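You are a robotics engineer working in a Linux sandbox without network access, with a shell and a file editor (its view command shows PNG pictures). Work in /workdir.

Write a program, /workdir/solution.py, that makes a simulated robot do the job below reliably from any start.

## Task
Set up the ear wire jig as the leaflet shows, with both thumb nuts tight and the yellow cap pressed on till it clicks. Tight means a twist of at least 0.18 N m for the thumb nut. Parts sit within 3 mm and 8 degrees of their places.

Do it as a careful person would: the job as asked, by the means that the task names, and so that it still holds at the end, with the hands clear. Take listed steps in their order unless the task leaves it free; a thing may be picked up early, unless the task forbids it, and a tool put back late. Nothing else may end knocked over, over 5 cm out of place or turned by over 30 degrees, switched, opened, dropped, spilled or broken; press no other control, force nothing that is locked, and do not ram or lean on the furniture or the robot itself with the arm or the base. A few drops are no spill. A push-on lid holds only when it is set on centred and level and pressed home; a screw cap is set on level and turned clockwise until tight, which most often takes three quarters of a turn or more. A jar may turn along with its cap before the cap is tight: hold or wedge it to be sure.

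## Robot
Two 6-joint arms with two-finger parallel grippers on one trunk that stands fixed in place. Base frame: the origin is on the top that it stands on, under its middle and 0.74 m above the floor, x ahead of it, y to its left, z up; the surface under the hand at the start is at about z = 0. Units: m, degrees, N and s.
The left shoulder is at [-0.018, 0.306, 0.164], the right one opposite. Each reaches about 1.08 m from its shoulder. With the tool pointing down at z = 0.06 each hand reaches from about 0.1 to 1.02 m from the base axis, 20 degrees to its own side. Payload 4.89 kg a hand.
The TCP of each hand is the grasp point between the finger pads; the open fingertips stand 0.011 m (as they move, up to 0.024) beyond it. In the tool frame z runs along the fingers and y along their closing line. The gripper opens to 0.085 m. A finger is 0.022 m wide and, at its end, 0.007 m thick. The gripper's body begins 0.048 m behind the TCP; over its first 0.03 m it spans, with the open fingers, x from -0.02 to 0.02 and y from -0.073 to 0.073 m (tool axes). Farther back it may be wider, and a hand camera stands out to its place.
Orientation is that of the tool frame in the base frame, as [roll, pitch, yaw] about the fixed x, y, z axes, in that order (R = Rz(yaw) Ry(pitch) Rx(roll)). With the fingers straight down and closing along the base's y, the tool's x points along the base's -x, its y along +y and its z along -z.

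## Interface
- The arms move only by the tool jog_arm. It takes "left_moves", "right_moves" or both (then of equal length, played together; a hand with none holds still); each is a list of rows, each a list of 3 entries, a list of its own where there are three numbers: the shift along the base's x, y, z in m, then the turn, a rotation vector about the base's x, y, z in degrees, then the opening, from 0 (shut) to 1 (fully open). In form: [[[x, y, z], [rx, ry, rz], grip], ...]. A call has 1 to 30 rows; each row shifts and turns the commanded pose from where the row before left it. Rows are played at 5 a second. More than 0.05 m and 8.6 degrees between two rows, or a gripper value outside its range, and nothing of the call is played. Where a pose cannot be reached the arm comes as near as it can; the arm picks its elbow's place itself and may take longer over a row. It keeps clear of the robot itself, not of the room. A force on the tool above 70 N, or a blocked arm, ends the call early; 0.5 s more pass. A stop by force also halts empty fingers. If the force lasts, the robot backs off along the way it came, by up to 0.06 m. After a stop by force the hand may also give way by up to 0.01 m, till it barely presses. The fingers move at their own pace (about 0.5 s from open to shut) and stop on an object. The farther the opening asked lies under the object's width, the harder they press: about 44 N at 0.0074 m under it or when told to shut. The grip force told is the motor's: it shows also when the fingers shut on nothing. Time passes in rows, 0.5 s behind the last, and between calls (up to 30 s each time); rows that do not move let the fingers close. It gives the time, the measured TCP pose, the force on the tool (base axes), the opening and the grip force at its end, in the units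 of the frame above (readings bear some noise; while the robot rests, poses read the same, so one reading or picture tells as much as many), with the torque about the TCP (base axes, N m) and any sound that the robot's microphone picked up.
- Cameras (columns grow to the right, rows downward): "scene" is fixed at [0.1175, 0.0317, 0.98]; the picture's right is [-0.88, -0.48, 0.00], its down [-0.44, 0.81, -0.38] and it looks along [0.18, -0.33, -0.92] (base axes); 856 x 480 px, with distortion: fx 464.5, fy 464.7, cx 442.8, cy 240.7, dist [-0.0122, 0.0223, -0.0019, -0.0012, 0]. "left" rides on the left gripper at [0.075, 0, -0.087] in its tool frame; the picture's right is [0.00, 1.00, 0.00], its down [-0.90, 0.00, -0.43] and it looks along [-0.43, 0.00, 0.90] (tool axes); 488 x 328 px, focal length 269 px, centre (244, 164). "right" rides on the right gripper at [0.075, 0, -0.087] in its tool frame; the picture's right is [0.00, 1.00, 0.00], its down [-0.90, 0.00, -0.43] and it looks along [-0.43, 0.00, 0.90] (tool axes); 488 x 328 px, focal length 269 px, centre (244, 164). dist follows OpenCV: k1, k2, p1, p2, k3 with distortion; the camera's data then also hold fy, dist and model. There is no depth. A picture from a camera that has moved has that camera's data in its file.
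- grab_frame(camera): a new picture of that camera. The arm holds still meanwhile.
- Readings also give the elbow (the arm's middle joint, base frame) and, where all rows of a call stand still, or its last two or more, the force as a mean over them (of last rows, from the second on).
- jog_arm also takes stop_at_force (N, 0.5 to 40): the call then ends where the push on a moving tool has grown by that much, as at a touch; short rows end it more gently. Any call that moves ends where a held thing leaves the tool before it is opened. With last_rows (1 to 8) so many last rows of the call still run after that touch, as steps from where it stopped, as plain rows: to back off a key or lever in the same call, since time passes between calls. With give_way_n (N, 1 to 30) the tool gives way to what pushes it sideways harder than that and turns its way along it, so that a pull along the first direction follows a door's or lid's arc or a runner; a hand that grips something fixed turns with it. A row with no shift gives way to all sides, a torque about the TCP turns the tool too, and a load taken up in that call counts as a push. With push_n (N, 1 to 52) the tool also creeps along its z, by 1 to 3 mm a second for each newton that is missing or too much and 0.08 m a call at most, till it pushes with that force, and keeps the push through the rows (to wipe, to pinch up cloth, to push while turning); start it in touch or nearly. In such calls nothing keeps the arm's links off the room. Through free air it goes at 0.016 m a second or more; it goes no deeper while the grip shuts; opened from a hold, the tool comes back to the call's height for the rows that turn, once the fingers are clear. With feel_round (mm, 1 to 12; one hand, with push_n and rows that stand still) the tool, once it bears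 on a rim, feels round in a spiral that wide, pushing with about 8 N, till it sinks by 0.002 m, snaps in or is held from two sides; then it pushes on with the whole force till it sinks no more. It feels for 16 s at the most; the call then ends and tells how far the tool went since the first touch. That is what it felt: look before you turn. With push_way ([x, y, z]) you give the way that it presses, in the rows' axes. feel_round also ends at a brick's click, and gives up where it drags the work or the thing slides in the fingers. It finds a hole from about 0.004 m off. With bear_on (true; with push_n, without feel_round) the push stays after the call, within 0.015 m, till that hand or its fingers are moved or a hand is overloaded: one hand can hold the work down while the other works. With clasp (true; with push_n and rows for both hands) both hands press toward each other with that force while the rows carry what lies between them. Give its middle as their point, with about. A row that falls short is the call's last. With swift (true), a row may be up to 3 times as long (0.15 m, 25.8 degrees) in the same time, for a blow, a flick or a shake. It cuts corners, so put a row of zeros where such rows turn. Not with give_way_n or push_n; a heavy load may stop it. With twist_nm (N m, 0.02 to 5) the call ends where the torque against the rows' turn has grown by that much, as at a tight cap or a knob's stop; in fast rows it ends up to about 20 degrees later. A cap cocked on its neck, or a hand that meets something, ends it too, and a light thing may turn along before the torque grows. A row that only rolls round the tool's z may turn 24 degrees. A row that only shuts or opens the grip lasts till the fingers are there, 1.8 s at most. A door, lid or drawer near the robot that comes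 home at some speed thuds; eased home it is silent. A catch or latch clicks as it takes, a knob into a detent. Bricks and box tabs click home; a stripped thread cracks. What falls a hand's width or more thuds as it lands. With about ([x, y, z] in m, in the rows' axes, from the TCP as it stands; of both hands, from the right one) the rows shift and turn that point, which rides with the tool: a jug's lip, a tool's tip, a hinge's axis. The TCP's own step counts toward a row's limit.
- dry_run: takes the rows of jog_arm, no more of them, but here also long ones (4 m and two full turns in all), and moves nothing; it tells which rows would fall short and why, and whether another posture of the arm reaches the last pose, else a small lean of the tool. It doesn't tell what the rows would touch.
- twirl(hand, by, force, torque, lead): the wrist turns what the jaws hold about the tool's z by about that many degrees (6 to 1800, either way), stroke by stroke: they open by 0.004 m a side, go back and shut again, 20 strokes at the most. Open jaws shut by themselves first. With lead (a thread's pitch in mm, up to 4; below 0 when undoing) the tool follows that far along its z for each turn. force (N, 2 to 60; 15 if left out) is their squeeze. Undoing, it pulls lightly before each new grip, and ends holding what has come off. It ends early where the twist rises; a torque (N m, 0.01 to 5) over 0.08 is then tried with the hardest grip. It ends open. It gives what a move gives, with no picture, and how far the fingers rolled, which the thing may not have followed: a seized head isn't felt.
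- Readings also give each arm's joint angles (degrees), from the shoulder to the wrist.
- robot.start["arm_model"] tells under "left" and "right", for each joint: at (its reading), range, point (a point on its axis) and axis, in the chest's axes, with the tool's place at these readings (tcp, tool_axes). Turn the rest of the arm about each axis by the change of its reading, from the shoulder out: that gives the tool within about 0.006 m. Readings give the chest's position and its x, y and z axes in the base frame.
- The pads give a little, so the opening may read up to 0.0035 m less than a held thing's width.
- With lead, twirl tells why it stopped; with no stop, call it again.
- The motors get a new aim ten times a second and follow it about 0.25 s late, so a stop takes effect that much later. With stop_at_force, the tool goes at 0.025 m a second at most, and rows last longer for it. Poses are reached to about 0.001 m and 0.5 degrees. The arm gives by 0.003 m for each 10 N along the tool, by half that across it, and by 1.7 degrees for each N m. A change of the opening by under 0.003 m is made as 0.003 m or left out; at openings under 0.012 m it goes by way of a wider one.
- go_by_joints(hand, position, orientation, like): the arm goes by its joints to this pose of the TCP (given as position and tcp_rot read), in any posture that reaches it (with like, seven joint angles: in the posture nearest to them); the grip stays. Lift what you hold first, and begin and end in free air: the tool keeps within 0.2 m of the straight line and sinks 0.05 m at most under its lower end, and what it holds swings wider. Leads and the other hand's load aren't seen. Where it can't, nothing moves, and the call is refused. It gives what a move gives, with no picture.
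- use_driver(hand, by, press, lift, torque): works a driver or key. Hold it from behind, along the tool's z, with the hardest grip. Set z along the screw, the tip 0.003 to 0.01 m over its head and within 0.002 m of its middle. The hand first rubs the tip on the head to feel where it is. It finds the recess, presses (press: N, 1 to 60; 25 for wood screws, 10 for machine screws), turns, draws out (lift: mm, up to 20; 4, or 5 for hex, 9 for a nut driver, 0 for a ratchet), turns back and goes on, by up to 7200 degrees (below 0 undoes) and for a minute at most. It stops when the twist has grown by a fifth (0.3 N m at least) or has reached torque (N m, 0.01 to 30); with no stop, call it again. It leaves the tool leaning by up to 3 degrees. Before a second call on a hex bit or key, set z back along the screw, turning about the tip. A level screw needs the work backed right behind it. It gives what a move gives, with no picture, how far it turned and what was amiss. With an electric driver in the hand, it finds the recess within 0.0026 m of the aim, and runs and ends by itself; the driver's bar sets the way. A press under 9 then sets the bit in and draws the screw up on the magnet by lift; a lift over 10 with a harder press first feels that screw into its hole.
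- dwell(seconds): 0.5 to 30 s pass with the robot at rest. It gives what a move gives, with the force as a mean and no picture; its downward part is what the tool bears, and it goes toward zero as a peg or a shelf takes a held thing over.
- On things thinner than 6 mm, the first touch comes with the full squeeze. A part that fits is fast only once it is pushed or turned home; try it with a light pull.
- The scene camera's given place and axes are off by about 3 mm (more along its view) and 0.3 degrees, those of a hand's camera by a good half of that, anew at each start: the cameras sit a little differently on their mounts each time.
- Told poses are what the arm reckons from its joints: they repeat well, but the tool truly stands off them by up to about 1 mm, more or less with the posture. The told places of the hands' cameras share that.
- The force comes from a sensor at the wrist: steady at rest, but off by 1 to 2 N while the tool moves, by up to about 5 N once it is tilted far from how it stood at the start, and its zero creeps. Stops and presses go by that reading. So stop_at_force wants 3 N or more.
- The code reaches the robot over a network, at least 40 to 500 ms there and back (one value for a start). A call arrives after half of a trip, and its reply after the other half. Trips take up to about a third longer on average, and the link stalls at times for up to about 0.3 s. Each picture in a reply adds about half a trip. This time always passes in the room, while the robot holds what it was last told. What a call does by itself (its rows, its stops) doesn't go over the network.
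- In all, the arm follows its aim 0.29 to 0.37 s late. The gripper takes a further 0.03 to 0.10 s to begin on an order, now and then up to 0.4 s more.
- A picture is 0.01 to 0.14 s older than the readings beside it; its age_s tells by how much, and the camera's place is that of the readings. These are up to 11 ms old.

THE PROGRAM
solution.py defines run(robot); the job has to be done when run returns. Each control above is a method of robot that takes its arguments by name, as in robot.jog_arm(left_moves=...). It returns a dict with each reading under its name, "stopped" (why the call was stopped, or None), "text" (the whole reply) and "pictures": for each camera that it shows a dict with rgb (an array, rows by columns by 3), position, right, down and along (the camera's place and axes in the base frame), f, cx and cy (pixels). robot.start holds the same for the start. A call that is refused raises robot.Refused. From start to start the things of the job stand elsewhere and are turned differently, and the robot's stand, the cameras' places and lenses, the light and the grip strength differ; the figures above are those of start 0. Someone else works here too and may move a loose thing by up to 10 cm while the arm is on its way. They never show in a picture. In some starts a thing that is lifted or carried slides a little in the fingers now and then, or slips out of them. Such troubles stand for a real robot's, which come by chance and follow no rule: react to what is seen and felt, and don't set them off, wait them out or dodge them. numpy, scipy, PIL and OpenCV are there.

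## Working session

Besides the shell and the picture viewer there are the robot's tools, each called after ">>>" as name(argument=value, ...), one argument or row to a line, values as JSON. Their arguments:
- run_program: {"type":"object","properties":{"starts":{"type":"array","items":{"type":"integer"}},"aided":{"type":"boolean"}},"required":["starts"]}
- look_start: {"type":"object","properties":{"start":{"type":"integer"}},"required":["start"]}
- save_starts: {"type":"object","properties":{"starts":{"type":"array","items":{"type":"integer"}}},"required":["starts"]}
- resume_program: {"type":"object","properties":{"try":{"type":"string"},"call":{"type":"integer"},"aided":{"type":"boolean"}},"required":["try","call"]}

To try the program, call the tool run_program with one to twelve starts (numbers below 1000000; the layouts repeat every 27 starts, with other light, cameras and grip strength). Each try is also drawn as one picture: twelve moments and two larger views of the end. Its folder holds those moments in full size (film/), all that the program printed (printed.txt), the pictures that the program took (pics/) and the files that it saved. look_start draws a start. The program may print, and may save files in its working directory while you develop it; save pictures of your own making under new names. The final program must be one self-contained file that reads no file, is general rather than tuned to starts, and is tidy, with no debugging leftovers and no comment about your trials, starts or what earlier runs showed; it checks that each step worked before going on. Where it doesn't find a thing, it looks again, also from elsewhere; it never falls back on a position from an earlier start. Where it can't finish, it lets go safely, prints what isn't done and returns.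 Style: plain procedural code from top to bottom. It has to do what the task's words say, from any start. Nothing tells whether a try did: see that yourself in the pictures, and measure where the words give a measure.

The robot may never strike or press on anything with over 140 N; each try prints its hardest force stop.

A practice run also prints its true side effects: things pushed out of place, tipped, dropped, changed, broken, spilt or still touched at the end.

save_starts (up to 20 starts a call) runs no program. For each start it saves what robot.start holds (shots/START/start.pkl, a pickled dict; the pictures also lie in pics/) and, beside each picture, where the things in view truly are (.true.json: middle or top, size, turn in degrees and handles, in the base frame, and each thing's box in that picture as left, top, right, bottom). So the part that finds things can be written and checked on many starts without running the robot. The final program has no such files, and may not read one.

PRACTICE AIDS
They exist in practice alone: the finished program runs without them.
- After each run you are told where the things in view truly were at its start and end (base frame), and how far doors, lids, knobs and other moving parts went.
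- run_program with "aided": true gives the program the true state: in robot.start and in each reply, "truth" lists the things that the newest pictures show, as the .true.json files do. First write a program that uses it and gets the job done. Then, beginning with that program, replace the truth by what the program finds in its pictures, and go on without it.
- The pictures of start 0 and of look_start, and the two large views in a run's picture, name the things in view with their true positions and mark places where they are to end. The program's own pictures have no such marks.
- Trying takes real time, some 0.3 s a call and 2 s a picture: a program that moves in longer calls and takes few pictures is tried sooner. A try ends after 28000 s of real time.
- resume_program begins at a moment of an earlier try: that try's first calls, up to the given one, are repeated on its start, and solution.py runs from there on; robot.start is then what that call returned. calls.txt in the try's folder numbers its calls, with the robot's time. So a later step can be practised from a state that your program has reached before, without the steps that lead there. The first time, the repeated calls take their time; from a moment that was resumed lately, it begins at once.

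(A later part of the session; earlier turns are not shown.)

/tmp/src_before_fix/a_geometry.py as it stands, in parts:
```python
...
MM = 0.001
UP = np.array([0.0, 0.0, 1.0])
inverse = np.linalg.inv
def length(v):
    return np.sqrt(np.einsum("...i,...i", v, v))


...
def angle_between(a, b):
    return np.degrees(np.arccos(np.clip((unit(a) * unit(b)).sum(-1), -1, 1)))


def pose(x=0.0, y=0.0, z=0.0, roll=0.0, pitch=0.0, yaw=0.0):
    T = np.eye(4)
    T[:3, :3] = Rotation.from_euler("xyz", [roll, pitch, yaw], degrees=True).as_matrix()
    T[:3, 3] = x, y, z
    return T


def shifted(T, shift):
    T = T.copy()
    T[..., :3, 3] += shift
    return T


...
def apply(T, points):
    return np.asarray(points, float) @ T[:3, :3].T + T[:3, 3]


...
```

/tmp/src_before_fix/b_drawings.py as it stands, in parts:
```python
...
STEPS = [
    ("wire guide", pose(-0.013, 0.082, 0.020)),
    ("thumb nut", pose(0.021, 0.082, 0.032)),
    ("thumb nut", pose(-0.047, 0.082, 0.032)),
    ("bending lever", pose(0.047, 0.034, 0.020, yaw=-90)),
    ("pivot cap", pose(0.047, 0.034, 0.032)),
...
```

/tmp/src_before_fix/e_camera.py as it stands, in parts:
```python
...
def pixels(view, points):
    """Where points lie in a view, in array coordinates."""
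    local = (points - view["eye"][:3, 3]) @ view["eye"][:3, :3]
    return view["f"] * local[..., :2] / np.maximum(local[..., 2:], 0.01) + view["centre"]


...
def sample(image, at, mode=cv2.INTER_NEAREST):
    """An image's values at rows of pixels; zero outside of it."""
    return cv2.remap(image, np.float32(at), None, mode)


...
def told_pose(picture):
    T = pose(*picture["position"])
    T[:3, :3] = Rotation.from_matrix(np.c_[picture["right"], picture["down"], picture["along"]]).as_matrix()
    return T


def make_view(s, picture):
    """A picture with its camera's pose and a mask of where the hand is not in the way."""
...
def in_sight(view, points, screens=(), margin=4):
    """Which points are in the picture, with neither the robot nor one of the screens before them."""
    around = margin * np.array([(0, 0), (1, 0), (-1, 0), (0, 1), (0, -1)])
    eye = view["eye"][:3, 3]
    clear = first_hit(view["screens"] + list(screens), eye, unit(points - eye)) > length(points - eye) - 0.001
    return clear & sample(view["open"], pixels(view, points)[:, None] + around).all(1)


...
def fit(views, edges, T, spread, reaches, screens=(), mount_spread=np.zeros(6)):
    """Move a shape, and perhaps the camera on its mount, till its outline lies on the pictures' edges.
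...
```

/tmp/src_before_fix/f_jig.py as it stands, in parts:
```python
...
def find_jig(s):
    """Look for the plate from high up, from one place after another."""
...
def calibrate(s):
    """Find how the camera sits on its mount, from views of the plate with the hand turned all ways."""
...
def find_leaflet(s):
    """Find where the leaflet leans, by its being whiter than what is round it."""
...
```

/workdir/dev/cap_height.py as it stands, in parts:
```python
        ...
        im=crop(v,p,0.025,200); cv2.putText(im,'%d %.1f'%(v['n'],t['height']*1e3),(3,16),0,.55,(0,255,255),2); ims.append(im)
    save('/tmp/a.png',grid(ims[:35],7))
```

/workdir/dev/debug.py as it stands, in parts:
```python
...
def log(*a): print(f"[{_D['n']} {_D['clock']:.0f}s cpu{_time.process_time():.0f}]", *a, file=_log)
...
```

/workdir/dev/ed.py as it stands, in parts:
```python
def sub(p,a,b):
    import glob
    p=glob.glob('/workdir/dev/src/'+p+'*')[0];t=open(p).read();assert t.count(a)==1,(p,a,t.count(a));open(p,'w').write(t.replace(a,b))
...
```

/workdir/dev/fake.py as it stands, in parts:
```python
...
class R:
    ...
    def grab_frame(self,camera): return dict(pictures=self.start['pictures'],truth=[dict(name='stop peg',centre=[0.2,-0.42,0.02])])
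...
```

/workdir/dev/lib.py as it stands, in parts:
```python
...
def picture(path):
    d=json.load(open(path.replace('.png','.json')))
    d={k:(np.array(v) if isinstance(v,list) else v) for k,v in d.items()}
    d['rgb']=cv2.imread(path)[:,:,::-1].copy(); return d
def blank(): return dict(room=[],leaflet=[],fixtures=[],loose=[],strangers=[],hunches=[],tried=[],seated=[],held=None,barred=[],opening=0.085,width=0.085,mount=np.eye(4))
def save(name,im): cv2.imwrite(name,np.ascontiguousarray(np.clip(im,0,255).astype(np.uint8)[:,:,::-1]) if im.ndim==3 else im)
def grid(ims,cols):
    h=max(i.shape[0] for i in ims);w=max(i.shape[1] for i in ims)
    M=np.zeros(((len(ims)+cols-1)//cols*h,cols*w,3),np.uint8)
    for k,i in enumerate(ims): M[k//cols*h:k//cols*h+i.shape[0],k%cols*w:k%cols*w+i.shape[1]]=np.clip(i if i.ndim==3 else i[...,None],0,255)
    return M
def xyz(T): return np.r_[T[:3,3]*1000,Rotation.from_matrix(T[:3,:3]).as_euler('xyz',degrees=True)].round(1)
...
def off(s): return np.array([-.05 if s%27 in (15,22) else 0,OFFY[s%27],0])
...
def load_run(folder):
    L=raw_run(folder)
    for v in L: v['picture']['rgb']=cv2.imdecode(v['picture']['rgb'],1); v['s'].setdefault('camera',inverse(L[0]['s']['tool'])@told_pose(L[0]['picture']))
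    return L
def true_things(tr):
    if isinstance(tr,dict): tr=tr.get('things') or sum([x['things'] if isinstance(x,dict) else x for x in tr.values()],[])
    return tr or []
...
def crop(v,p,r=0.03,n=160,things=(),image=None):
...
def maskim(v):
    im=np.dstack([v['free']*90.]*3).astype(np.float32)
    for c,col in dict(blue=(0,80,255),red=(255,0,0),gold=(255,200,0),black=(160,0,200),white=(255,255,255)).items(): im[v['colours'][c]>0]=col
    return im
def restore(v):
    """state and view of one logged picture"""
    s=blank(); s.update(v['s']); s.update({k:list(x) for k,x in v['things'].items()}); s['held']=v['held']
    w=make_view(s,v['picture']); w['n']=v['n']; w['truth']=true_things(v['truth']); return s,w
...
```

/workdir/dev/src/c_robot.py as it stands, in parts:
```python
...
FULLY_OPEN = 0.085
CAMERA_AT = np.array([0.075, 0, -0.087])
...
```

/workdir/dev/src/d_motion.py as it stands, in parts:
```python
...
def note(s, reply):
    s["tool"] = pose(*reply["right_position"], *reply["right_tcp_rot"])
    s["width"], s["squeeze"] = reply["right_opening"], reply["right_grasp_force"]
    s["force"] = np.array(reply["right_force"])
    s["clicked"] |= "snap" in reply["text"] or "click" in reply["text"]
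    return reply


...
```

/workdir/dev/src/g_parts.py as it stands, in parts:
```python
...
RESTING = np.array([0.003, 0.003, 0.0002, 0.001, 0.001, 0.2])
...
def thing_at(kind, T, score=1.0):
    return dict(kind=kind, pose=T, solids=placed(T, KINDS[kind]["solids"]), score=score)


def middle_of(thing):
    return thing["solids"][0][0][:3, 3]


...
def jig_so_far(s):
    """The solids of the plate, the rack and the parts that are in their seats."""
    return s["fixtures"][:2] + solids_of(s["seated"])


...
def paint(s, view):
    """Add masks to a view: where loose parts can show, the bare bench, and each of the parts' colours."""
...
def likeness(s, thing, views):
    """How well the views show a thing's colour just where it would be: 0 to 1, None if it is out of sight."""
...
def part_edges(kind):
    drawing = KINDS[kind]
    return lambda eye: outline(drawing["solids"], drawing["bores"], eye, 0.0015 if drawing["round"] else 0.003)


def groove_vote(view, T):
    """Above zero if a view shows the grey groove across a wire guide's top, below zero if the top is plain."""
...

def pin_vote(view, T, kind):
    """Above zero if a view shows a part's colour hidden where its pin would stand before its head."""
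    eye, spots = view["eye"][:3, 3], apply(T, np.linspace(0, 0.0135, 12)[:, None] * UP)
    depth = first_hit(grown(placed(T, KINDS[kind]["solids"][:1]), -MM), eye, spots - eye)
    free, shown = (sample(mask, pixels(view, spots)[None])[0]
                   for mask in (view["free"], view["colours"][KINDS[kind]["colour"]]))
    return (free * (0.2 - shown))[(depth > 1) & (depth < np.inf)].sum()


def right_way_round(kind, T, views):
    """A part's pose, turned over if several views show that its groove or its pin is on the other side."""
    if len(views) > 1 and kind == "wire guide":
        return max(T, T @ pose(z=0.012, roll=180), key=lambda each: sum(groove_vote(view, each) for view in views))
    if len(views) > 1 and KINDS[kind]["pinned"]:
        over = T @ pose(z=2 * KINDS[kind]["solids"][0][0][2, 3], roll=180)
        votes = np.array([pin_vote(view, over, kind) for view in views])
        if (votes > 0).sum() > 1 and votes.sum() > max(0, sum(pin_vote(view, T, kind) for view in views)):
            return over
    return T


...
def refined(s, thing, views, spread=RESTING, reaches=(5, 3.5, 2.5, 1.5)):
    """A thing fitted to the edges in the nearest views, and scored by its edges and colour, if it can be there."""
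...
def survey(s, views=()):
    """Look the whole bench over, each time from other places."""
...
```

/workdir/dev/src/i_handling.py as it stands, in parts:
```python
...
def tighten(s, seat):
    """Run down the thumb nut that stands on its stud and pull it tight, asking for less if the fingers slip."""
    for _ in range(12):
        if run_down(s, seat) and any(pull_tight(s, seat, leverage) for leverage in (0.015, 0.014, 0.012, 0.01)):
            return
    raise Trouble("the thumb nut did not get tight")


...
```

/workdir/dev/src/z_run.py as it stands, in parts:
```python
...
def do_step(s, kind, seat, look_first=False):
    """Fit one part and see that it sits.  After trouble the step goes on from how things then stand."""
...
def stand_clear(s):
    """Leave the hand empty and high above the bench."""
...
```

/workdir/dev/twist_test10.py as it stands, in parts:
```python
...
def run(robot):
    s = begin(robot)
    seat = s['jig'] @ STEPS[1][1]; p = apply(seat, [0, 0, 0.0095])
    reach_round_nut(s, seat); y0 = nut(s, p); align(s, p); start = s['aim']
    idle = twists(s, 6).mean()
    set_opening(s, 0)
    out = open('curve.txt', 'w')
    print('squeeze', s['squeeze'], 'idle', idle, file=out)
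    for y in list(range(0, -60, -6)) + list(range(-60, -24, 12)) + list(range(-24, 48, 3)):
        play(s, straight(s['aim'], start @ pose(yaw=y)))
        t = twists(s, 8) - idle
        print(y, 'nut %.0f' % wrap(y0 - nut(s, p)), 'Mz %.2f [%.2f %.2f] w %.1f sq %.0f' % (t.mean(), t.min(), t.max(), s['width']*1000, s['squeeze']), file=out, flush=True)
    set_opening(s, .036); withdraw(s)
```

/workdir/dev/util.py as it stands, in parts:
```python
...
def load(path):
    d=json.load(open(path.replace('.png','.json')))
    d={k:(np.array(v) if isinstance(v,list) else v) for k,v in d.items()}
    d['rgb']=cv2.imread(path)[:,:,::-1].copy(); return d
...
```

```bash
cd /workdir && cat > dev/mknuts.py <<'E'
# views of thumb nuts (upright / upside down) with the UPRIGHT hypothesis fitted -> /tmp/nuts.pkl
exec(open('/workdir/dev/lib.py').read())
from multiprocessing import Pool
CAM=None
def view_of(path):
    q=picture(path); told=told_pose(q)
    cam=pose(*CAMERA_AT); cam[:3,:3]=Rotation.from_matrix(np.c_[[0,1,0],[-.9026,0,-.4305],[-.4305,0,.9026]]).as_matrix()
    s=dict(blank(),camera=cam,tool=told@inverse(cam),width=0.036)
    v=make_view(s,q); v['open']&=make_view(dict(s,width=0.02),q)['open']&make_view(dict(s,width=0.0),q)['open']; return v
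def small(v,T):
    c=np.int32(pixels(v,apply(T,[0,0,.01]))); x0,y0=max(0,c[0]-45),max(0,c[1]-45)
    return dict(eye=v['eye'],f=v['f'],centre=v['centre']-[x0,y0],image=v['image'][y0:y0+90,x0:x0+90].copy(),open=v['open'][y0:y0+90,x0:x0+90].copy(),screens=v['screens'])
def final(d):
    k=int(d.split('start')[1]); jig=pose(*(np.array([.3302,-.28,0])+off(k))); out=[]
    P=sorted(glob.glob(d+'/pics/*_right.png'),key=lambda p:int(os.path.basename(p).split('_')[0]))
    for p in (P if k==252 else P[-45:]):
        n=int(os.path.basename(p).split('_')[0]); v=view_of(p)
        cands=[(jig@STEPS[1][1],0),(jig@STEPS[2][1],0)]
        if k==252:
            cands=[(jig@STEPS[2][1],1)] if n>300 else [(shifted(jig@STEPS[2][1],.006*UP),1)] if n>282 else [(pose(.322,-.437,0.001),1)] if 200<n<270 else []
        for T,flip in cands:
            top=apply(T,[0,0,.015])
            if length(v['eye'][:3,3]-top)<.34 and in_sight(v,top+np.array([(0,0,0),(.012,0,0),(-.012,0,0),(0,.012,0),(0,-.012,0)])).all():
                F=[fit([v],part_edges('thumb nut'),shifted(T,[a,b,0]),RESTING,(5,3.5,2.5,1.5)) for a,b in((0,0),(.002,0),(-.002,0),(0,.002),(0,-.002))]
                T,_,sup=max(F,key=lambda f:f[2])
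                out.append(dict(run=k,n=n,flip=flip,T=T,sup=sup,view=small(v,T)))
    return out
R=sum(Pool(2).map(final,[d for r in('037','042','049','050') for d in sorted(glob.glob(f'/workdir/runs/{r}_*'))],1),[])
for i,d in enumerate(pickle.load(open('/tmp/drops.pkl','rb'))):
    if d['kind']=='thumb nut':
        print(i,d['true']['tilt'],end='; ')
        if abs(d['true']['tilt']-90)>60:
            for w in d['views']:
                s,v=restore(w); T=pose(*(np.array(d['true']['centre'])-.0075*UP))
                if in_sight(v,T[:3,3][None],margin=15)[0]:
                    T,_,sup=fit([v],part_edges('thumb nut'),T,RESTING,(5,3.5,2.5,1.5)); R.append(dict(run=1000+i,n=w['n'],flip=int(d['true']['tilt']>90),T=T,sup=sup,view=small(v,T)))
pickle.dump(R,open('/tmp/nuts.pkl','wb')); print(len(R),sum(r['flip'] for r in R))
E
time python dev/mknuts.py
```

```text
5 0; 6 0; 14 0; 28 0; 40 0; 41 0; 47 0; 937 23
real	0m30.613s
user	0m50.767s
sys	0m2.098s
```

```bash
cd /workdir && cat > dev/t_nutvote.py <<'E'
exec(open('/workdir/dev/lib.py').read())
R=pickle.load(open('/tmp/nuts.pkl','rb'))
def rough(view,T,r0=5.5,r1=10.2,q=80):
    a,r=np.mgrid[0:2*np.pi:2*np.pi/24,r0:r1:6j]
    spots=apply(T,np.dstack([r*np.cos(a),r*np.sin(a),15+0*a])*MM)
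    light=np.log(sample(view['image'],pixels(view,spots),cv2.INTER_LINEAR).sum(2)+6)
    basis=np.c_[np.ones(a.size),(r*np.cos(a)).ravel(),(r*np.sin(a)).ravel()]
    res=light.ravel()-basis@np.linalg.lstsq(basis,light.ravel(),rcond=None)[0]
    bend=np.abs(light[:,[0,1]]+light[:,[4,5]]-2*light[:,[2,3]]).max(1)
    return res.std(),np.percentile(bend,q),np.percentile(np.abs(np.diff(light,axis=1)).max(1),q)
M=np.array([[r['flip'],length(r['view']['eye'][:3,3]-r['T'][:3,3]),angle_between(r['view']['eye'][:3,3]-r['T'][:3,3],UP),r['sup'],*rough(r['view'],r['T'])] for r in R])
for lo,hi in((0,.2),(.2,.26),(.26,.36)):
    for f in(0,1):
        m=M[(M[:,0]==f)&(M[:,1]>lo)&(M[:,1]<=hi)&(M[:,2]<52)]
        if len(m): print(lo,hi,f,len(m),*[np.percentile(m[:,k],[0,10,50,90,98,100]).round(2) for k in(3,4,5,6)])
ims=[]
for i in list(np.flatnonzero(M[:,0]==1))+[i for i in np.argsort(-M[:,4]) if M[i,0]==0 and M[i,1]<.26 and M[i,2]<52][:25]:
    r=R[i]; im=crop(r['view'],apply(r['T'],[0,0,.01]),.018,110); cv2.putText(im,'%.2f %.2f'%(M[i,4],M[i,5]),(2,12),0,.4,(0,255,255)); ims.append(im)
save('/tmp/a.png',grid(ims,12))
E
python dev/t_nutvote.py
```

```text
0 0.2 0 391 [0.33 0.67 0.8  0.89 0.92 0.95] [0.   0.01 0.01 0.05 0.14 0.67] [0.01 0.01 0.03 0.08 0.18 1.69] [0.01 0.01 0.02 0.06 0.13 1.37]
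0 0.2 1 22 [0.32 0.49 0.73 0.82 0.85 0.87] [0.11 0.24 0.27 0.33 0.38 0.38] [0.29 0.53 0.8  0.9  1.08 1.14] [0.18 0.35 0.53 0.63 0.71 0.76]
0.2 0.26 0 238 [0.65 0.74 0.84 0.92 0.95 0.96] [0.   0.01 0.01 0.05 0.1  0.12] [0.01 0.02 0.03 0.08 0.14 0.23] [0.01 0.01 0.02 0.06 0.1  0.12]
0.2 0.26 1 1 [0.37 0.37 0.37 0.37 0.37 0.37] [0.37 0.37 0.37 0.37 0.37 0.37] [0.44 0.44 0.44 0.44 0.44 0.44] [0.33 0.33 0.33 0.33 0.33 0.33]
0.26 0.36 0 99 [0.65 0.74 0.83 0.91 0.94 0.96] [0.01 0.01 0.02 0.03 0.04 0.04] [0.01 0.03 0.04 0.08 0.1  0.11] [0.01 0.02 0.03 0.05 0.08 0.09]
```

View /tmp/a.png

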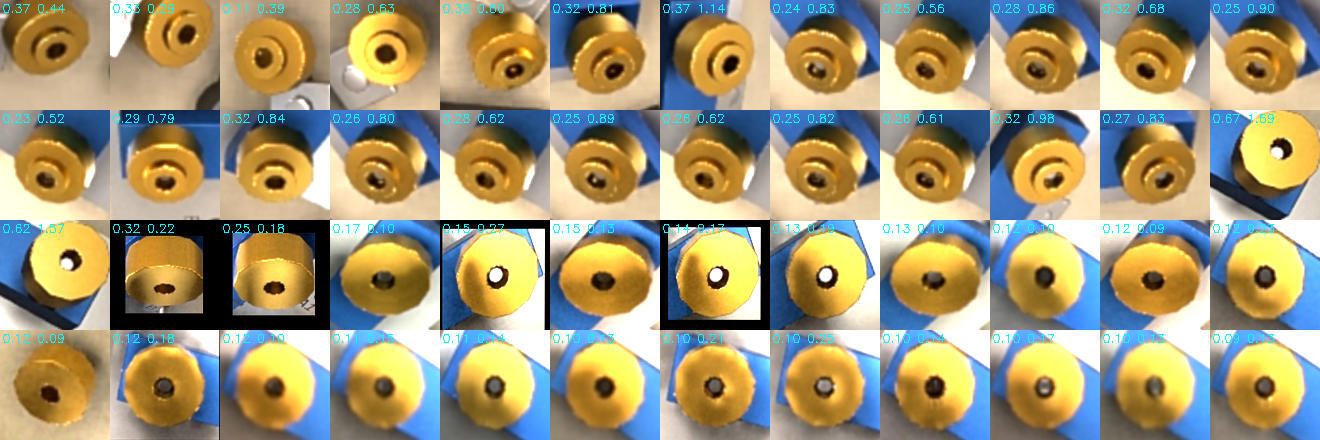

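```bash
cd /workdir && cat > dev/t_nutvote2.py <<'E'
exec(open('/workdir/dev/lib.py').read())
R=[r for r in pickle.load(open('/tmp/nuts.pkl','rb')) if .14<length(r['view']['eye'][:3,3]-r['T'][:3,3])<.27 and angle_between(r['view']['eye'][:3,3]-r['T'][:3,3],UP)<55 and (r['flip'] or r['sup']>.6)]
def bend(view,T,r0,r1,q):
    a,r=np.mgrid[0:2*np.pi:2*np.pi/24,r0:r1:6j]
    spots=apply(T,np.dstack([r*np.cos(a),r*np.sin(a),15+0*a])*MM)
    light=np.log(sample(view['image'],pixels(view,spots),cv2.INTER_LINEAR).sum(2)+6)
    return np.percentile(np.abs(light[:,:2]+light[:,4:]-2*light[:,2:4]).max(1),q)
OVER=pose(z=.015,roll=180); rng=np.random.default_rng(0)
for r in R:
    if r['flip']:
        F=[fit([r['view']],part_edges('thumb nut'),shifted(r['T']@OVER,[a,b,0]),RESTING,(5,3.5,2.5,1.5)) for a in(-.002,0,.002) for b in(-.002,0,.002)]
        r['F'],_,r['fs']=max(F,key=lambda f:f[2])
print('support upright/flipped hypothesis on flipped',np.round([(r['sup'],r['fs']) for r in R if r['flip']],2).T)
def blur(v,sg): return dict(v,image=cv2.GaussianBlur(v['image'],(0,0),sg))
for r0,r1,q in((5.5,10.2,80),(5.5,10.2,90),(5.5,10.8,85),(6,10.2,85),(6,10.6,85)):
    P=lambda x,ps:np.percentile(x,ps).round(2)
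    print(r0,r1,q,'up',*[P([bend(r['view'],shifted(r['T'],np.r_[rng.normal(0,e,2),0]),r0,r1,q) for r in R if not r['flip']],[50,90,99]) for e in(0,.0004,.0007)],
      'flip',*[P([bend(blur(r['view'],sg),T(r),r0,r1,q) for r in R if r['flip']],[0,20,50]) for T in(lambda r:r['T'],lambda r:r['F']@OVER) for sg in(.1,1.1)])
E
python dev/t_nutvote2.py
```

```text
support upright/flipped hypothesis on flipped [[0.37 0.32 0.54 0.49 0.33 0.84 0.87 0.74 0.7  0.73 0.69 0.69 0.71 0.82 0.76 0.75 0.75 0.73 0.67 0.75 0.64 0.79 0.76]
 [0.57 0.28 0.59 0.6  0.41 0.75 0.68 0.86 0.78 0.89 0.81 0.91 0.81 0.77 0.75 0.82 0.81 0.79 0.81 0.87 0.86 0.74 0.79]]
5.5 10.2 80 up [0.03 0.08 0.16] [0.03 0.09 0.16] [0.04 0.11 0.19] flip [0.29 0.58 0.79] [0.13 0.28 0.35] [0.49 0.79 0.92] [0.22 0.41 0.44]
5.5 10.2 90 up [0.04 0.11 0.21] [0.04 0.13 0.24] [0.05 0.16 0.3 ] flip [0.51 1.06 1.18] [0.28 0.47 0.56] [0.69 1.09 1.48] [0.33 0.51 0.64]
5.5 10.8 85 up [0.04 0.13 0.26] [0.05 0.14 0.27] [0.06 0.19 0.38] flip [0.38 0.84 0.89] [0.23 0.42 0.47] [0.64 0.93 1.1 ] [0.32 0.5  0.58]
6 10.2 85 up [0.03 0.08 0.15] [0.03 0.09 0.17] [0.04 0.1  0.24] flip [0.37 0.55 0.66] [0.15 0.31 0.32] [0.55 0.9  1.02] [0.23 0.41 0.47]
6 10.6 85 up [0.04 0.1  0.18] [0.04 0.11 0.21] [0.05 0.15 0.27] flip [0.37 0.54 0.68] [0.17 0.31 0.34] [0.55 0.91 1.03] [0.28 0.42 0.49]
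```

```bash
cd /workdir && cat dev/ed.py; python - <<'E'
exec(open('dev/ed.py').read())
sub('g_','''def pin_vote(view, T, kind):''','''def flat_vote(view, T):
    """Above zero if a view shows a thumb nut's top to be flat, below zero if it shows the step of a boss there."""
    turn, radius = np.mgrid[0:2 * np.pi:25j, 5.5:10.2:6j]
    spots = apply(T, np.dstack([radius * np.cos(turn), radius * np.sin(turn), 15 + 0 * turn]) * MM)
    if angle_between(view["eye"][:3, 3] - T[:3, 3], T[:3, 2]) > 58 or not in_sight(view, spots[:, -1]).all():
        return 0
    light = np.log(sample(view["image"], pixels(view, spots), cv2.INTER_LINEAR).sum(2) + 6)
    bends = np.abs(light[:, :2] + light[:, 4:] - 2 * light[:, 2:4]).max(1)
    return max(0.3 - np.percentile(bends, 90), -0.3)


def pin_vote(view, T, kind):''')
sub('g_','''    """A part's pose, turned over if several views show that its groove or its pin is on the other side."""
    if len(views) > 1 and kind == "wire guide":
        return max(T, T @ pose(z=0.012, roll=180), key=lambda each: sum(groove_vote(view, each) for view in views))
''','''    """A part's pose, turned over if several views show that its groove, boss or pin is on the other side."""
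    if len(views) > 1 and kind == "wire guide":
        return max(T, T @ pose(z=0.012, roll=180), key=lambda each: sum(groove_vote(view, each) for view in views))
    if len(views) > 1 and kind == "thumb nut":
        return max(T, T @ pose(z=0.015, roll=180), key=lambda each: sum(flat_vote(view, each) for view in views))
''')
E
for d in runs/0{37,42,49,50}_*; do echo -n "$(grep -c twirl $d/calls.txt) "; done; echo; cat dev/cap_test.py; cat dev/debug.py; cat dev/build.py
```

```text
def sub(p,a,b):
    import glob
    p=glob.glob('/workdir/dev/src/'+p+'*')[0];t=open(p).read();assert t.count(a)==1,(p,a,t.count(a));open(p,'w').write(t.replace(a,b))
def between(p,a,b,new):
    import glob
    p=glob.glob('/workdir/dev/src/'+p+'*')[0];t=open(p).read();i=t.index(a);j=t.index(b,i+1) if b else len(t);open(p,'w').write(t[:i]+new+t[j:])
7 8 6 6 7 6 6 6 6 6 6 6 6 6 6 6 7 7 6 6 6 8 6 7 6 6 6 6 8 6 6 7 6 6 6 6 6 6 6 6 6 7 109 7 7 6 6 6 
# resume 037_start220 at 1162: last peg under the handle
def cap_truth(s, tag):
    look_at(s, apply(s['jig'], [0.03, -0.03, 0.03]), 0.28, 15)
    print(tag, [(t['name'], t['centre'], t['foot_top_z']) for t in _D['truth'] if t['name'] in ('pivot cap', 'stop peg')])
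def run(robot):
    s = dict(robot=robot, room=[], leaflet=[], fixtures=[], loose=[], strangers=[], hunches=[], seated=[],
             barred=[], tried=[], held=None, clicked=False, opening=FULLY_OPEN, mount=np.eye(4),
             turns=itertools.count())
    note(s, robot.dwell(seconds=0.5))
    s["aim"], s["camera"] = s["tool"], inverse(s["tool"]) @ told_pose(robot.grab_frame(camera='right')["pictures"]["right"])
    s['opening'] = s['width']
    s['mount'] = np.array(MOUNT); set_jig(s, np.array(JIG))
    s['seated'] = [thing_at(kind, s['jig'] @ T) for kind, T in STEPS[:10]]
    move(s, straight(s['aim'], shifted(s['aim'], .06 * UP)))
    survey(s, [find_leaflet(s)])
    cap_truth(s, 'before')
    T = pose(roll=90); peg = thing_at('stop peg', shifted(T, np.array([.3683, -.719, .0065]) - apply(T, [0, 0, .017])))
    s['loose'] = [peg]
    way = take(s, peg, plan(s, peg, s['jig'] @ STEPS[10][1] @ alike('stop peg')))
    put_down(s, way['goals'])
    cap_truth(s, 'after way_out')
    do_step(s, 'stop peg', s['jig'] @ STEPS[10][1])
    check_all(s); press_cap_again(s)
    cap_truth(s, 'after press on clicked cap')
    # prise the cap on purpose by lifting the handle
    seat = s['jig'] @ STEPS[3][1]
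    poses = np.array([seat @ pose(0.135, 0, 0.004, pitch=tilt, yaw=yaw) @ pose(z=fingertip(0.03)) @ DOWN for tilt in range(-30, 31, 15) for yaw in (0, 180)])
    s['opening'] = .034
    tool = stand_over(s, poses, s['opening'], obstacles(s)); feel_down(s, tool, 0, 5)
    set_opening(s, 0.01)
    play(s, straight(s['aim'], shifted(tool, .024 * UP), .003), stop_at_force=10)
    play(s, straight(s['aim'], tool, .003), stop_at_force=10)
    set_opening(s, .03); withdraw(s)
    cap_truth(s, 'after prising')
    check_all(s); press_cap_again(s)
    cap_truth(s, 'after press')
    stand_clear(s)
MOUNT= [[0.9999924914273831, -0.002282697640359229, -0.003131514064753235, -0.0010733276806148674], [0.002287478497173732, 0.9999962224859796, 0.001523960595341394, -0.00012803620246351968], [0.003128023494159966, -0.0015311124236593143, 0.9999939355634944, 0.005434264173785538], [0.0, 0.0, 0.0, 1.0]]
JIG= [[0.999993871563512, 0.0035009763521348285, 0.0, 0.33072567393323465], [-0.0035009763521348285, 0.999993871563512, 0.0, -0.5795646418819995], [0.0, 0.0, 1.0, 1.9583338880751793e-06], [0.0, 0.0, 0.0, 1.0]]

# ---- development only
import pickle as _pickle, time as _time, traceback as _tb, sys as _sys
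_log = open('log.txt', 'w', buffering=1)
_views = []
_D = dict(n=0, clock=0, truth=None)
def xyz(T): return np.r_[T[:3,3]*1000,Rotation.from_matrix(T[:3,:3]).as_euler('xyz',degrees=True)].round(1).tolist()
def _short(v):
    if isinstance(v,np.ndarray): return xyz(v) if v.shape==(4,4) else (v.round(4).tolist() if v.size<10 else f'arr{v.shape}')
        if 'image' in v: return f"view{v.get('n')}"
        if 'robot' in v: return 's'
        if 'text' in v: return 'reply'
        return {k:_short(x) for k,x in v.items() if k not in('solids','views')}
    if isinstance(v,(list,tuple)): return [_short(x) for x in v] if len(v)<14 else f'list{len(v)}'
    if isinstance(v,(float,np.floating)): return round(float(v),4)
    return v
def log(*a): print(f"[{_D['n']} {_D['clock']:.0f}s cpu{_time.process_time():.0f}]", *a, file=_log)
def _trace(name):
    f = globals().get(name)
    if not f: return
    def g(*a, **k):
        try: r = f(*a, **k)
        except Exception as e:
            log('!!', name, repr(e)); raise
        log(name, str(_short([x for x in a if not (isinstance(x,dict) and 'robot' in x)]))[:260], str(_short(k) or '')[:100], '->', _short(r)); return r
    globals()[name] = g
class _Robot:
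    def __init__(self, robot): self._r = robot; self.start = robot.start; self.Refused = robot.Refused
    def __getattr__(self, name):
        def call(**k):
            _D['n'] += 1
            try: r = getattr(self._r, name)(**k)
            except Exception as e:
                log('REFUSED', name, e); raise
            _D['clock'] = r.get('clock', _D['clock'])
            if name == 'grab_frame': _D['truth'] = r.get('truth')
            elif name == 'dry_run':
                if 'would fall' in r['text']: log('  dry', r['text'][-150:])
            else:
                extra = [l for l in r['text'].split('\n') if not l.startswith(('left_', 'right_', 'chest', 'clock'))]
                o = {a: _short(b) for a, b in k.items() if 'moves' not in a}
                log('  ', name, len(k.get('right_moves', [])), o or '', r['right_position'], r['right_tcp_rot'], 'F', r['right_force'], 'M', r['right_moment'], 'w', r['right_opening'], r['right_grasp_force'], r['stopped'] or '', extra or '')
            return r
        return call
_make_view = make_view
def make_view(s, picture):
    v = _make_view(s, picture); v['n'] = _D['n']
    _views.append(dict(n=_D['n'], picture=picture, truth=_D['truth'], s={k: (list(x) if isinstance(x,list) else x) for k, x in s.items() if k in ('tool','width','opening','mount','jig','room','leaflet','fixtures','aim','camera')},
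        things={k:[{a:b for a,b in t.items() if a!='views'} for t in s[k]] for k in ('loose','seated')}, held=s['held'] and {a:b for a,b in s['held'].items() if a!='views'}))
    return v
for _n in TRACE: _trace(_n)
_run = run
def run(robot):
    try: _run(_Robot(robot))
    except Exception:
        log(_tb.format_exc()); raise
    finally:
        for v in _views: v['picture'] = dict(v['picture'], rgb=cv2.imencode('.png', v['picture']['rgb'])[1])
        for i in range(0, len(_views), 120): _pickle.dump(_views[i:i+120], open('views.pkl' if not i else f'views{i//120}.pkl', 'wb'))
import glob,sys
# build.py final | dev | <extra run file>
mode=sys.argv[1]
src=''.join(open(f).read() for f in sorted(glob.glob('/workdir/dev/src/[a-z]*.py')))
if mode not in('final','dev'): src+='\n'+open(mode).read()
if mode!='final': src+='\nTRACE='+repr(open('/workdir/dev/trace.txt').read().split())+'\n'+open('/workdir/dev/debug.py').read()
compile(src,'solution.py','exec')
open('/workdir/solution.py','w').write(src.rstrip()+'\n')
print(len(src.splitlines()),'lines')
```

```bash
cd /workdir && python - <<'E'
exec(open('dev/ed.py').read())
sub('i_','''    for _ in range(12):
        if run_down''','''    for _ in range(8):
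        if run_down''')
E
cat > dev/from_step.py <<'E'
def run(robot):
    s = dict(robot=robot, room=[], leaflet=[], fixtures=[], loose=[], strangers=[], hunches=[], seated=[],
             barred=[], tried=[], held=None, clicked=False, opening=FULLY_OPEN, mount=np.eye(4),
             turns=itertools.count())
    note(s, robot.dwell(seconds=0.5))
    s["aim"], s["camera"] = s["tool"], inverse(s["tool"]) @ told_pose(robot.grab_frame(camera='right')["pictures"]["right"])
    find_jig(s); find_leaflet(s)
    s['seated'] = [thing_at(kind, s['jig'] @ T) for kind, T in STEPS[:DONE]]
    views = calibrate(s)
    s['seated'] = [thing_at(kind, s['jig'] @ T) for kind, T in STEPS[:DONE]]
    survey(s, views)
    for kind, seat in STEPS[DONE:UPTO]:
        do_step(s, kind, s['jig'] @ seat, look_first=True)
    stand_clear(s)
DONE, UPTO = 2, 3
E
python dev/build.py dev/from_step.py; cat dev/show.py; cat dev/trace.txt; grep -n "def find_jig" -A32 dev/src/f_jig.py
```

```text
1972 lines
# show.py run from to : condensed log
import sys,re,glob
f=glob.glob('/workdir/runs/'+sys.argv[1].replace('/','_start'))[0];a,b=(int(x) for x in (sys.argv[2:4] or (0,9999)));pat=sys.argv[4] if len(sys.argv)>4 else ''
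for l in open(f+'/log.txt'):
    m=re.match(r'\[(\d+) (\d+)s cpu\d+\] *(.*)',l)
    if not m: print(l.rstrip());continue
    if not a<=int(m[1])<=b or not re.search(pat,l): continue
    t=m[3]
    for x,y in ((r"'head pan[^']*'(, )?",''),(r"'hardest press[^']*'(, )?",''),(r'"right joints allow[^"]*"(, )?',''),(r'stopped in row \d+ .right hand.: (.*?); the comm.*?(?=\[)',r'\1 '),(r"(?<!Trouble.)(, )?[\"']stopped in row.*",''),(r' M \[.*?\]',''),(r' \[\]$',''),(r"\[[\"']stopped in row.*",''),('the force on the tool changed by as much as was asked','TOUCH'),(r"; the commanded pose[^'\"]*",''),(r"'",''),(', ',' '),(r'stop_at_force','saf'),(r'kind: |pose: |np\.\w+',''),(r'(\d)\.0\b',r'\1'),(r'\b0\.',r'.'),('jog_arm','j'),('the right tool went since the first touch','went')): t=re.sub(x,y,t)
    print(m[1],t[:230])
find take put_down insert tighten press as_seated recover survey feel_down do_step check_all shove clear_away straighten pull_tight
way_out
56:def find_jig(s):
57-    """Look for the plate from high up, from one place after another."""
58-    for x, y in ((0.33, -0.42), (0.3, -0.25), (0.3, -0.55), (0.3, -0.05)):
59-        if travel(s, pose(x, y, 0.4, pitch=12) @ DOWN):
60-            T, support = match_plate(snap(s))
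61-            if support > 0.55:
62-                return set_jig(s, shifted(T, -T[2, 3] * UP))
63-    raise Trouble("the jig's plate was not found")
64-
65-
66-def best_mount(views, jig):
67-    """The camera's offset on its mount and the jig's pose that suit the views best, of fits from many guesses."""
68-    fits = []
69-    for x, y, right, down in sorted(itertools.product((0, -0.004, 0.004), repeat=4), key=np.linalg.norm):
70-        guess = pose(right, down)
71-        T, mount, support = fit([dict(view, eye=view["told"] @ guess) for view in views], plate_edges,
72-                                shifted(jig, [x, y, 0]), LEVEL + [0, 0, 0.0002, 0, 0, 0], (8, 6, 4, 3, 2, 1.5, 1.5),
73-                                placed(jig, POSTS), [0.003] * 3 + [0.006] * 3)
74-        fits.append((support, guess @ mount, T))
75-        if support > 0.9:
76-            break
77-    support, mount, T = max(fits, key=lambda each: each[0])
78-    if support < 0.6:
79-        raise Trouble("the plate does not look like the jig's")
80-    return mount, T
81-
82-
83-def calibrate(s):
84-    """Find how the camera sits on its mount, from views of the plate with the hand turned all ways."""
85-    middle = apply(s["jig"], [0, 0, PLATE_TOP])
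86-    views = [look_at(s, middle, away, lean, yaw=yaw) for away, lean, yaw in
87-             ((0.24, 15, -150), (0.2, 15, -80), (0.27, 0, -10), (0.2, 15, 50), (0.24, 15, 120))]
88-    s["mount"], T = best_mount(views, s["jig"])
```

>>> resume_program(
  try="050_start252",
  call=170,
  aided=true,
)

```text
start 252: the program ran to its end; ended at 1782 s after 748 calls; force stops 0; side effects: none; picture: runs/052_start252/film.png
truly, at the start (base frame, m): large former middle [0.418, -0.577, 0.017], turned -77.0 degrees; small former middle [0.354, -0.938, 0.017], turned -173.0 degrees; stop peg middle [0.14, -0.71, 0.017], turned 156.0 degrees; stop peg middle [0.21, -0.865, 0.017], turned -25.0 degrees; wire guide middle [0.143, -0.621, 0.006], turned -5.0 degrees; bending lever middle [0.258, -0.419, 0.013], turned -165.0 degrees; thumb nut middle [0.263, -0.263, 0.008], turned -144.0 degrees; thumb nut middle [0.449, -0.471, 0.008], turned -47.0 degrees; pivot cap middle [0.193, -0.307, 0.008], turned 74.0 degrees; ladybird spot middle [0.491, -0.04, 0.007], turned 90.0 degrees; ladybird spot middle [0.491, -0.092, 0.007], turned 90.0 degrees; ladybird collar middle [0.427, -0.07, 0.006], turned -90.0 degrees; ladybird eye middle [0.491, -0.144, 0.007], turned 90.0 degrees; ladybird head middle [0.427, -0.175, 0.006], turned -90.0 degrees; leaflet middle [0.63, 0.13, 0.133], turned -90.0 degrees; ladybird eye middle [0.491, -0.194, 0.007], turned 90.0 degrees
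truly, at the end (base frame, m): large former middle [0.418, -0.577, 0.017], turned -77.0 degrees; small former middle [0.354, -0.938, 0.017], turned -173.0 degrees; stop peg middle [0.14, -0.71, 0.017], turned 156.0 degrees; stop peg middle [0.478, -0.703, 0.017], turned 168.0 degrees; stop peg middle [0.21, -0.865, 0.017], turned -25.0 degrees; wire guide middle [0.317, -0.498, 0.026], turned 90.0 degrees; bending lever middle [0.258, -0.419, 0.013], turned -165.0 degrees; nylon roller middle [0.229, -0.554, 0.007], turned -179.0 degrees; thumb nut middle [0.351, -0.498, 0.039], turned -166.0 degrees; thumb nut middle [0.283, -0.498, 0.039], turned 82.0 degrees; pivot cap middle [0.193, -0.307, 0.008], turned 74.0 degrees; right wing case middle [0.312, -0.163, 0.006], turned -90.0 degrees; ladybird head middle [0.427, -0.175, 0.006], turned -90.0 degrees; ladybird leg middle [0.444, 0.408, 0.005], turned 0.0 degrees; ladybird leg middle [0.334, 0.408, 0.005], turned 0.0 degrees; left wing case middle [0.312, -0.067, 0.006], turned -90.0 degrees
Trying the thumb nut again: the thumb nut is no longer where it was.
Trying the thumb nut again: the thumb nut is no longer where it was.
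Trying the thumb nut again: the thumb nut is no longer where it was.
Trying the thumb nut again: the fingers met something on the way to the thumb nut.
Trying the thumb nut again: the thumb nut is no longer where it was.
Trying the thumb nut again: the thumb nut is no longer where it was.
Trying the thumb nut again: the thumb nut is no longer where it was.
Trying the thumb nut again: stopped in row 2 (right hand): the held thing left the tool; the commanded pose is now the measured one.
A thumb nut is tightened to 0.40 N m.
```

>>> resume_program(
  try="050_start252",
  call=254,
  aided=true,
)

```text
start 252: the program crashed; ended at 1757 s after 720 calls; force stops 0; side effects: none; picture: runs/053_start252/film.png
truly, at the start (base frame, m): large former middle [0.418, -0.577, 0.017], turned -77.0 degrees; small former middle [0.354, -0.938, 0.017], turned -173.0 degrees; stop peg middle [0.14, -0.71, 0.017], turned 156.0 degrees; stop peg middle [0.21, -0.865, 0.017], turned -25.0 degrees; wire guide middle [0.143, -0.621, 0.006], turned -5.0 degrees; bending lever middle [0.258, -0.419, 0.013], turned -165.0 degrees; thumb nut middle [0.263, -0.263, 0.008], turned -144.0 degrees; thumb nut middle [0.449, -0.471, 0.008], turned -47.0 degrees; pivot cap middle [0.193, -0.307, 0.008], turned 74.0 degrees; ladybird spot middle [0.491, -0.04, 0.007], turned 90.0 degrees; ladybird spot middle [0.491, -0.092, 0.007], turned 90.0 degrees; ladybird collar middle [0.427, -0.07, 0.006], turned -90.0 degrees; ladybird eye middle [0.491, -0.144, 0.007], turned 90.0 degrees; ladybird head middle [0.427, -0.175, 0.006], turned -90.0 degrees; leaflet middle [0.63, 0.13, 0.133], turned -90.0 degrees; ladybird eye middle [0.491, -0.194, 0.007], turned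 90.0 degrees
truly, at the end (base frame, m): large former middle [0.418, -0.577, 0.017], turned -77.0 degrees; small former middle [0.354, -0.938, 0.017], turned -173.0 degrees; stop peg middle [0.14, -0.71, 0.017], turned 156.0 degrees; stop peg middle [0.21, -0.865, 0.017], turned -25.0 degrees; wire guide middle [0.317, -0.498, 0.026], turned 90.0 degrees; bending lever middle [0.258, -0.419, 0.013], turned -165.0 degrees; nylon roller middle [0.229, -0.554, 0.007], turned -179.0 degrees; thumb nut middle [0.351, -0.498, 0.04], turned -166.0 degrees; thumb nut middle [0.283, -0.498, 0.045], turned -136.0 degrees; pivot cap middle [0.193, -0.307, 0.008], turned 74.0 degrees; right wing case middle [0.312, -0.163, 0.006], turned -90.0 degrees; leaflet middle [0.627, -0.572, 0.133], turned -88.0 degrees; ladybird head middle [0.427, -0.175, 0.006], turned -90.0 degrees; ladybird eye middle [0.491, -0.194, 0.007], turned 90.0 degrees; ladybird eye middle [0.491, -0.144, 0.007], turned 90.0 degrees; left wing case middle [0.312, -0.067, 0.006], turned -90.0 degrees
Trying the thumb nut again: the thumb nut did not come along.
Trying the thumb nut again: the thumb nut did not come along.
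Trying the thumb nut again: the thumb nut did not come along.
Trying the thumb nut again: the thumb nut did not come along.
Trying the thumb nut again: the thumb nut did not come along.
Trying the thumb nut again: the thumb nut did not come along.
Trying the thumb nut again: the thumb nut did not come along.
Trying the thumb nut again: the thumb nut did not come along.
Trying the thumb nut again: the thumb nut did not come along.
Traceback (most recent call last):
  File "solution.py", line 1967, in run
    try: _run(_Robot(robot))
         ~~~~^^^^^^^^^^^^^^^
  File "solution.py", line 1908, in run
    do_step(s, kind, s['jig'] @ seat, look_first=True)
    ~~~~~~~^^^^^^^^^^^^^^^^^^^^^^^^^^^^^^^^^^^^^^^^^^^
  File "solution.py", line 1935, in g
    try: r = f(*a, **k)
             ~^^^^^^^^^
  File "solution.py", line 1826, in do_step
    raise Trouble(troubles[-1])
<run_path>.Trouble: the thumb nut did not come along
```

```bash
cd /workdir; python dev/show.py 052/252 0 700 '\] (find|!! take|take|put_down|insert|shove|clear_away|!! )' | cut -c1-170
```

```text
72 find [thumb nut]  -> {thumb nut [314.3 -436.7 16.9 172.6 .1 0] score: .7727}
76 !! take Trouble(the thumb nut is no longer where it was)
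102 find [thumb nut]  -> {thumb nut [314.5 -436.6 16.7 172.6 .1 -.9] score: .7803}
106 !! take Trouble(the thumb nut is no longer where it was)
126 find [thumb nut]  -> {thumb nut [314.6 -436.5 16.6 172.6 .1 4.3] score: .7882}
130 !! take Trouble(the thumb nut is no longer where it was)
228 find [thumb nut]  -> {thumb nut [314.4 -437 16.5 172.6 .1 -6.7] score: .7928}
235 !! take Trouble(the fingers met something on the way to the thumb nut)
304 find [thumb nut]  -> {thumb nut [314.5 -436.8 16.8 172.6 .1 .4] score: .8209}
309 !! take Trouble(the thumb nut is no longer where it was)
413 find [thumb nut]  -> {thumb nut [314.3 -436.7 16.8 -176.5 5.9 124.5] score: .8049}
417 !! take Trouble(the thumb nut is no longer where it was)
479 find [thumb nut]  -> {thumb nut [314.4 -436.8 16.6 -176.5 5.9 122.9] score: .8171}
483 !! take Trouble(the thumb nut is no longer where it was)
587 find [thumb nut]  -> {thumb nut [314.7 -437.1 16.7 -176.5 5.9 117.5] score: .8062}
597 take [{thumb nut [314.7 -437.1 16.7 -176.5 5.9 117.5] score: .8062} list14]  -> {cost: 10.8039 take: [317 -446.1 27.7 178 23.4 -78.6] put: [441.7 -326 23.1 180 -60 90
605 put_down [arr(24 4 4)]  -> None
617 find [thumb nut]  -> {thumb nut [441.4 -315.3 12.2 -179.8 -90 89.4] score: .7386}
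626 !! take Trouble(stopped in row 2 (right hand): the held thing left the tool)
682 find [thumb nut]  -> {thumb nut [497.1 -286.1 -.1 0 -0 -0] score: .8405}
691 take [{thumb nut [497.1 -286.1 -.1 0 -0 -0] score: .8405} list50]  -> {cost: 2.6827 take: [497.1 -286.1 26.5 180 -0 60] put: [283.7 -497.3 58.5 180 0 -.3] grip: [-0 0
700 insert [arr(24 4 4)]  -> None
```

```bash
cd /workdir && python - <<'E'
exec(open('dev/lib.py').read())
L=load_run('runs/052_start252')
last=None
for v in L:
    t=[(t['centre'],t['tilt']) for t in true_things(v['truth']) if t['name']=='thumb nut' and length(np.array(t['centre'])-[.351,-.498,.039])>.005]
    if t and t!=last: print(v['n'],t); last=t
E
python dev/show.py 053/252 0 130 '\] (find|!! take|take|put_down|as_seated)' | cut -c1-200
```

```text
5 [([0.314, -0.438, 0.009], 172)]
608 [([0.441, -0.308, 0.012], 90)]
631 [([0.497, -0.286, 0.008], 0)]
694 [([0.284, -0.497, 0.095], 0)]
696 [([0.283, -0.498, 0.07], 0)]
698 [([0.283, -0.498, 0.055], 0)]
705 [([0.283, -0.498, 0.045], 0)]
742 [([0.283, -0.498, 0.039], 0)]
54 as_seated [thumb nut [283.7 -497.2 32 0 0 -.3] [view51 view54]]  -> {thumb nut [283.6 -497.3 48.4 179.7 .4 -.3] score: .6958 height: .0045 aside: .0002}
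60 as_seated [thumb nut [283.7 -497.2 32 0 0 -.3] [view51 view54 view57 view60]]  -> {thumb nut [283.7 -497.2 48.5 180 .9 -.3] score: .6801 height: .0047 aside: .0001}
72 find [thumb nut]  -> {thumb nut [283.4 -497.6 53 -179.8 .4 77.5] score: .7462}
81 !! take Trouble(the thumb nut did not come along)
126 as_seated [thumb nut [283.7 -497.2 32 0 0 -.3] [view123 view126]]  -> {thumb nut [283.3 -497.4 48 179.7 .6 -.3] score: .6637 height: .0041 aside: .0005}
  File "solution.py", line 1967, in run
    try: _run(_Robot(robot))
         ~~~~^^^^^^^^^^^^^^^
  File "solution.py", line 1908, in run
    do_step(s, kind, s['jig'] @ seat, look_first=True)
    ~~~~~~~^^^^^^^^^^^^^^^^^^^^^^^^^^^^^^^^^^^^^^^^^^^
  File "solution.py", line 1935, in g
    try: r = f(*a, **k)
             ~^^^^^^^^^
  File "solution.py", line 1826, in do_step
    raise Trouble(troubles[-1])
<run_path>.Trouble: the thumb nut did not come along
```

```bash
cd /workdir && python - <<'E'
exec(open('dev/lib.py').read())
L=load_run('runs/052_start252'); ims=[]
for v in L:
    if v['n'] in (76,106,130,309,417,483):
        s,w=restore(v); paint(s,w)
        t=min([t for t in s['loose'] if t['kind']=='thumb nut'],key=lambda t:length(middle_of(t)-[.314,-.437,.009]))
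        seen=refined(s,t,[w],RESTING*[.3,.3,0,0,0,.1])
        T,_,sup=fit([w],part_edges('thumb nut'),t['pose'],RESTING*[.3,.3,0,0,0,.1],(5,3.5,2.5,1.5),jig_so_far(s))
        print(v['n'],seen['score'],sup,likeness(s,t,[w]),likeness(s,seen,[w]),(middle_of(seen)-middle_of(t))*1000,xyz(w['tool']))
        ims+=[crop(w,middle_of(t),.04,220,[seen]),crop(w,middle_of(t),.04,220,[],maskim(w))]
save('/tmp/a.png',grid(ims,6))
E
python dev/show.py 052/252 229 236 | cut -c1-200
```

```text
76 0.0 0.8053097345132744 0.0 0.0 [-0.0925  0.2438  0.    ] [ 314.3 -460.9   78.4 -179.7  -32.7   89.9]
106 0.0 0.8230088495575221 0.0 0.0 [-0.0591 -0.0007  0.    ] [ 314.  -461.7   77.9 -180.   -32.8   89.2]
130 0.41812100500354543 0.7575757575757576 0.24808184143222503 0.23076923076923078 [-0.2985 -0.1943  0.    ] [ 316.6 -455.4   80.9 -179.7   22.6  -85.7]
309 0.353018669319578 0.7272727272727273 0.17091836734693877 0.17135549872122763 [-0.253   0.2776  0.    ] [ 320.8 -454.3   81.   178.    23.   -75.4]
417 0.4417048137292184 0.8270676691729323 0.23333333333333334 0.2358974358974359 [0.107  0.0536 0.    ] [ 316.3 -455.7   81.1 -179.9   23.3  -85.7]
483 0.0 0.831858407079646 0.0 0.0 [-0.1711  0.3072  0.    ] [ 315.5 -461.5   77.7 -179.8  -33.3   92.7]
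231 j 30  [.2942 -.4212 .0903] [-133.6 -34.6 -175.4] F [1.5 -3.6 -1] w .0304 .1 
232 j 11  [.3192 -.3974 .0636] [179.7 -67.3 -96.2] F [.3 -2.9 -.9] w .03 0 
234 j 2  [.3166 -.4206 .0548] [179.8 -67.2 -96.4] F [.7 -2.9 -.9] w .03 .1 
235 j 9 {saf: 5} [.3169 -.4206 .0308] [179.3 -67.2 -95.9] F [.1 -3.5 0] w .0304 .1 TOUCH [
235 feel_down [[316.5 -420.6 24 179.8 -67.4 -96.5] 0 5]  -> .0068
235 !! take Trouble(the fingers met something on the way to the thumb nut)
236 dwell 0 {seconds: 2} [.3169 -.4206 .0308] [179.7 -67.2 -96.3] F [.1 -3.5 -.3] w .0304 0 
```

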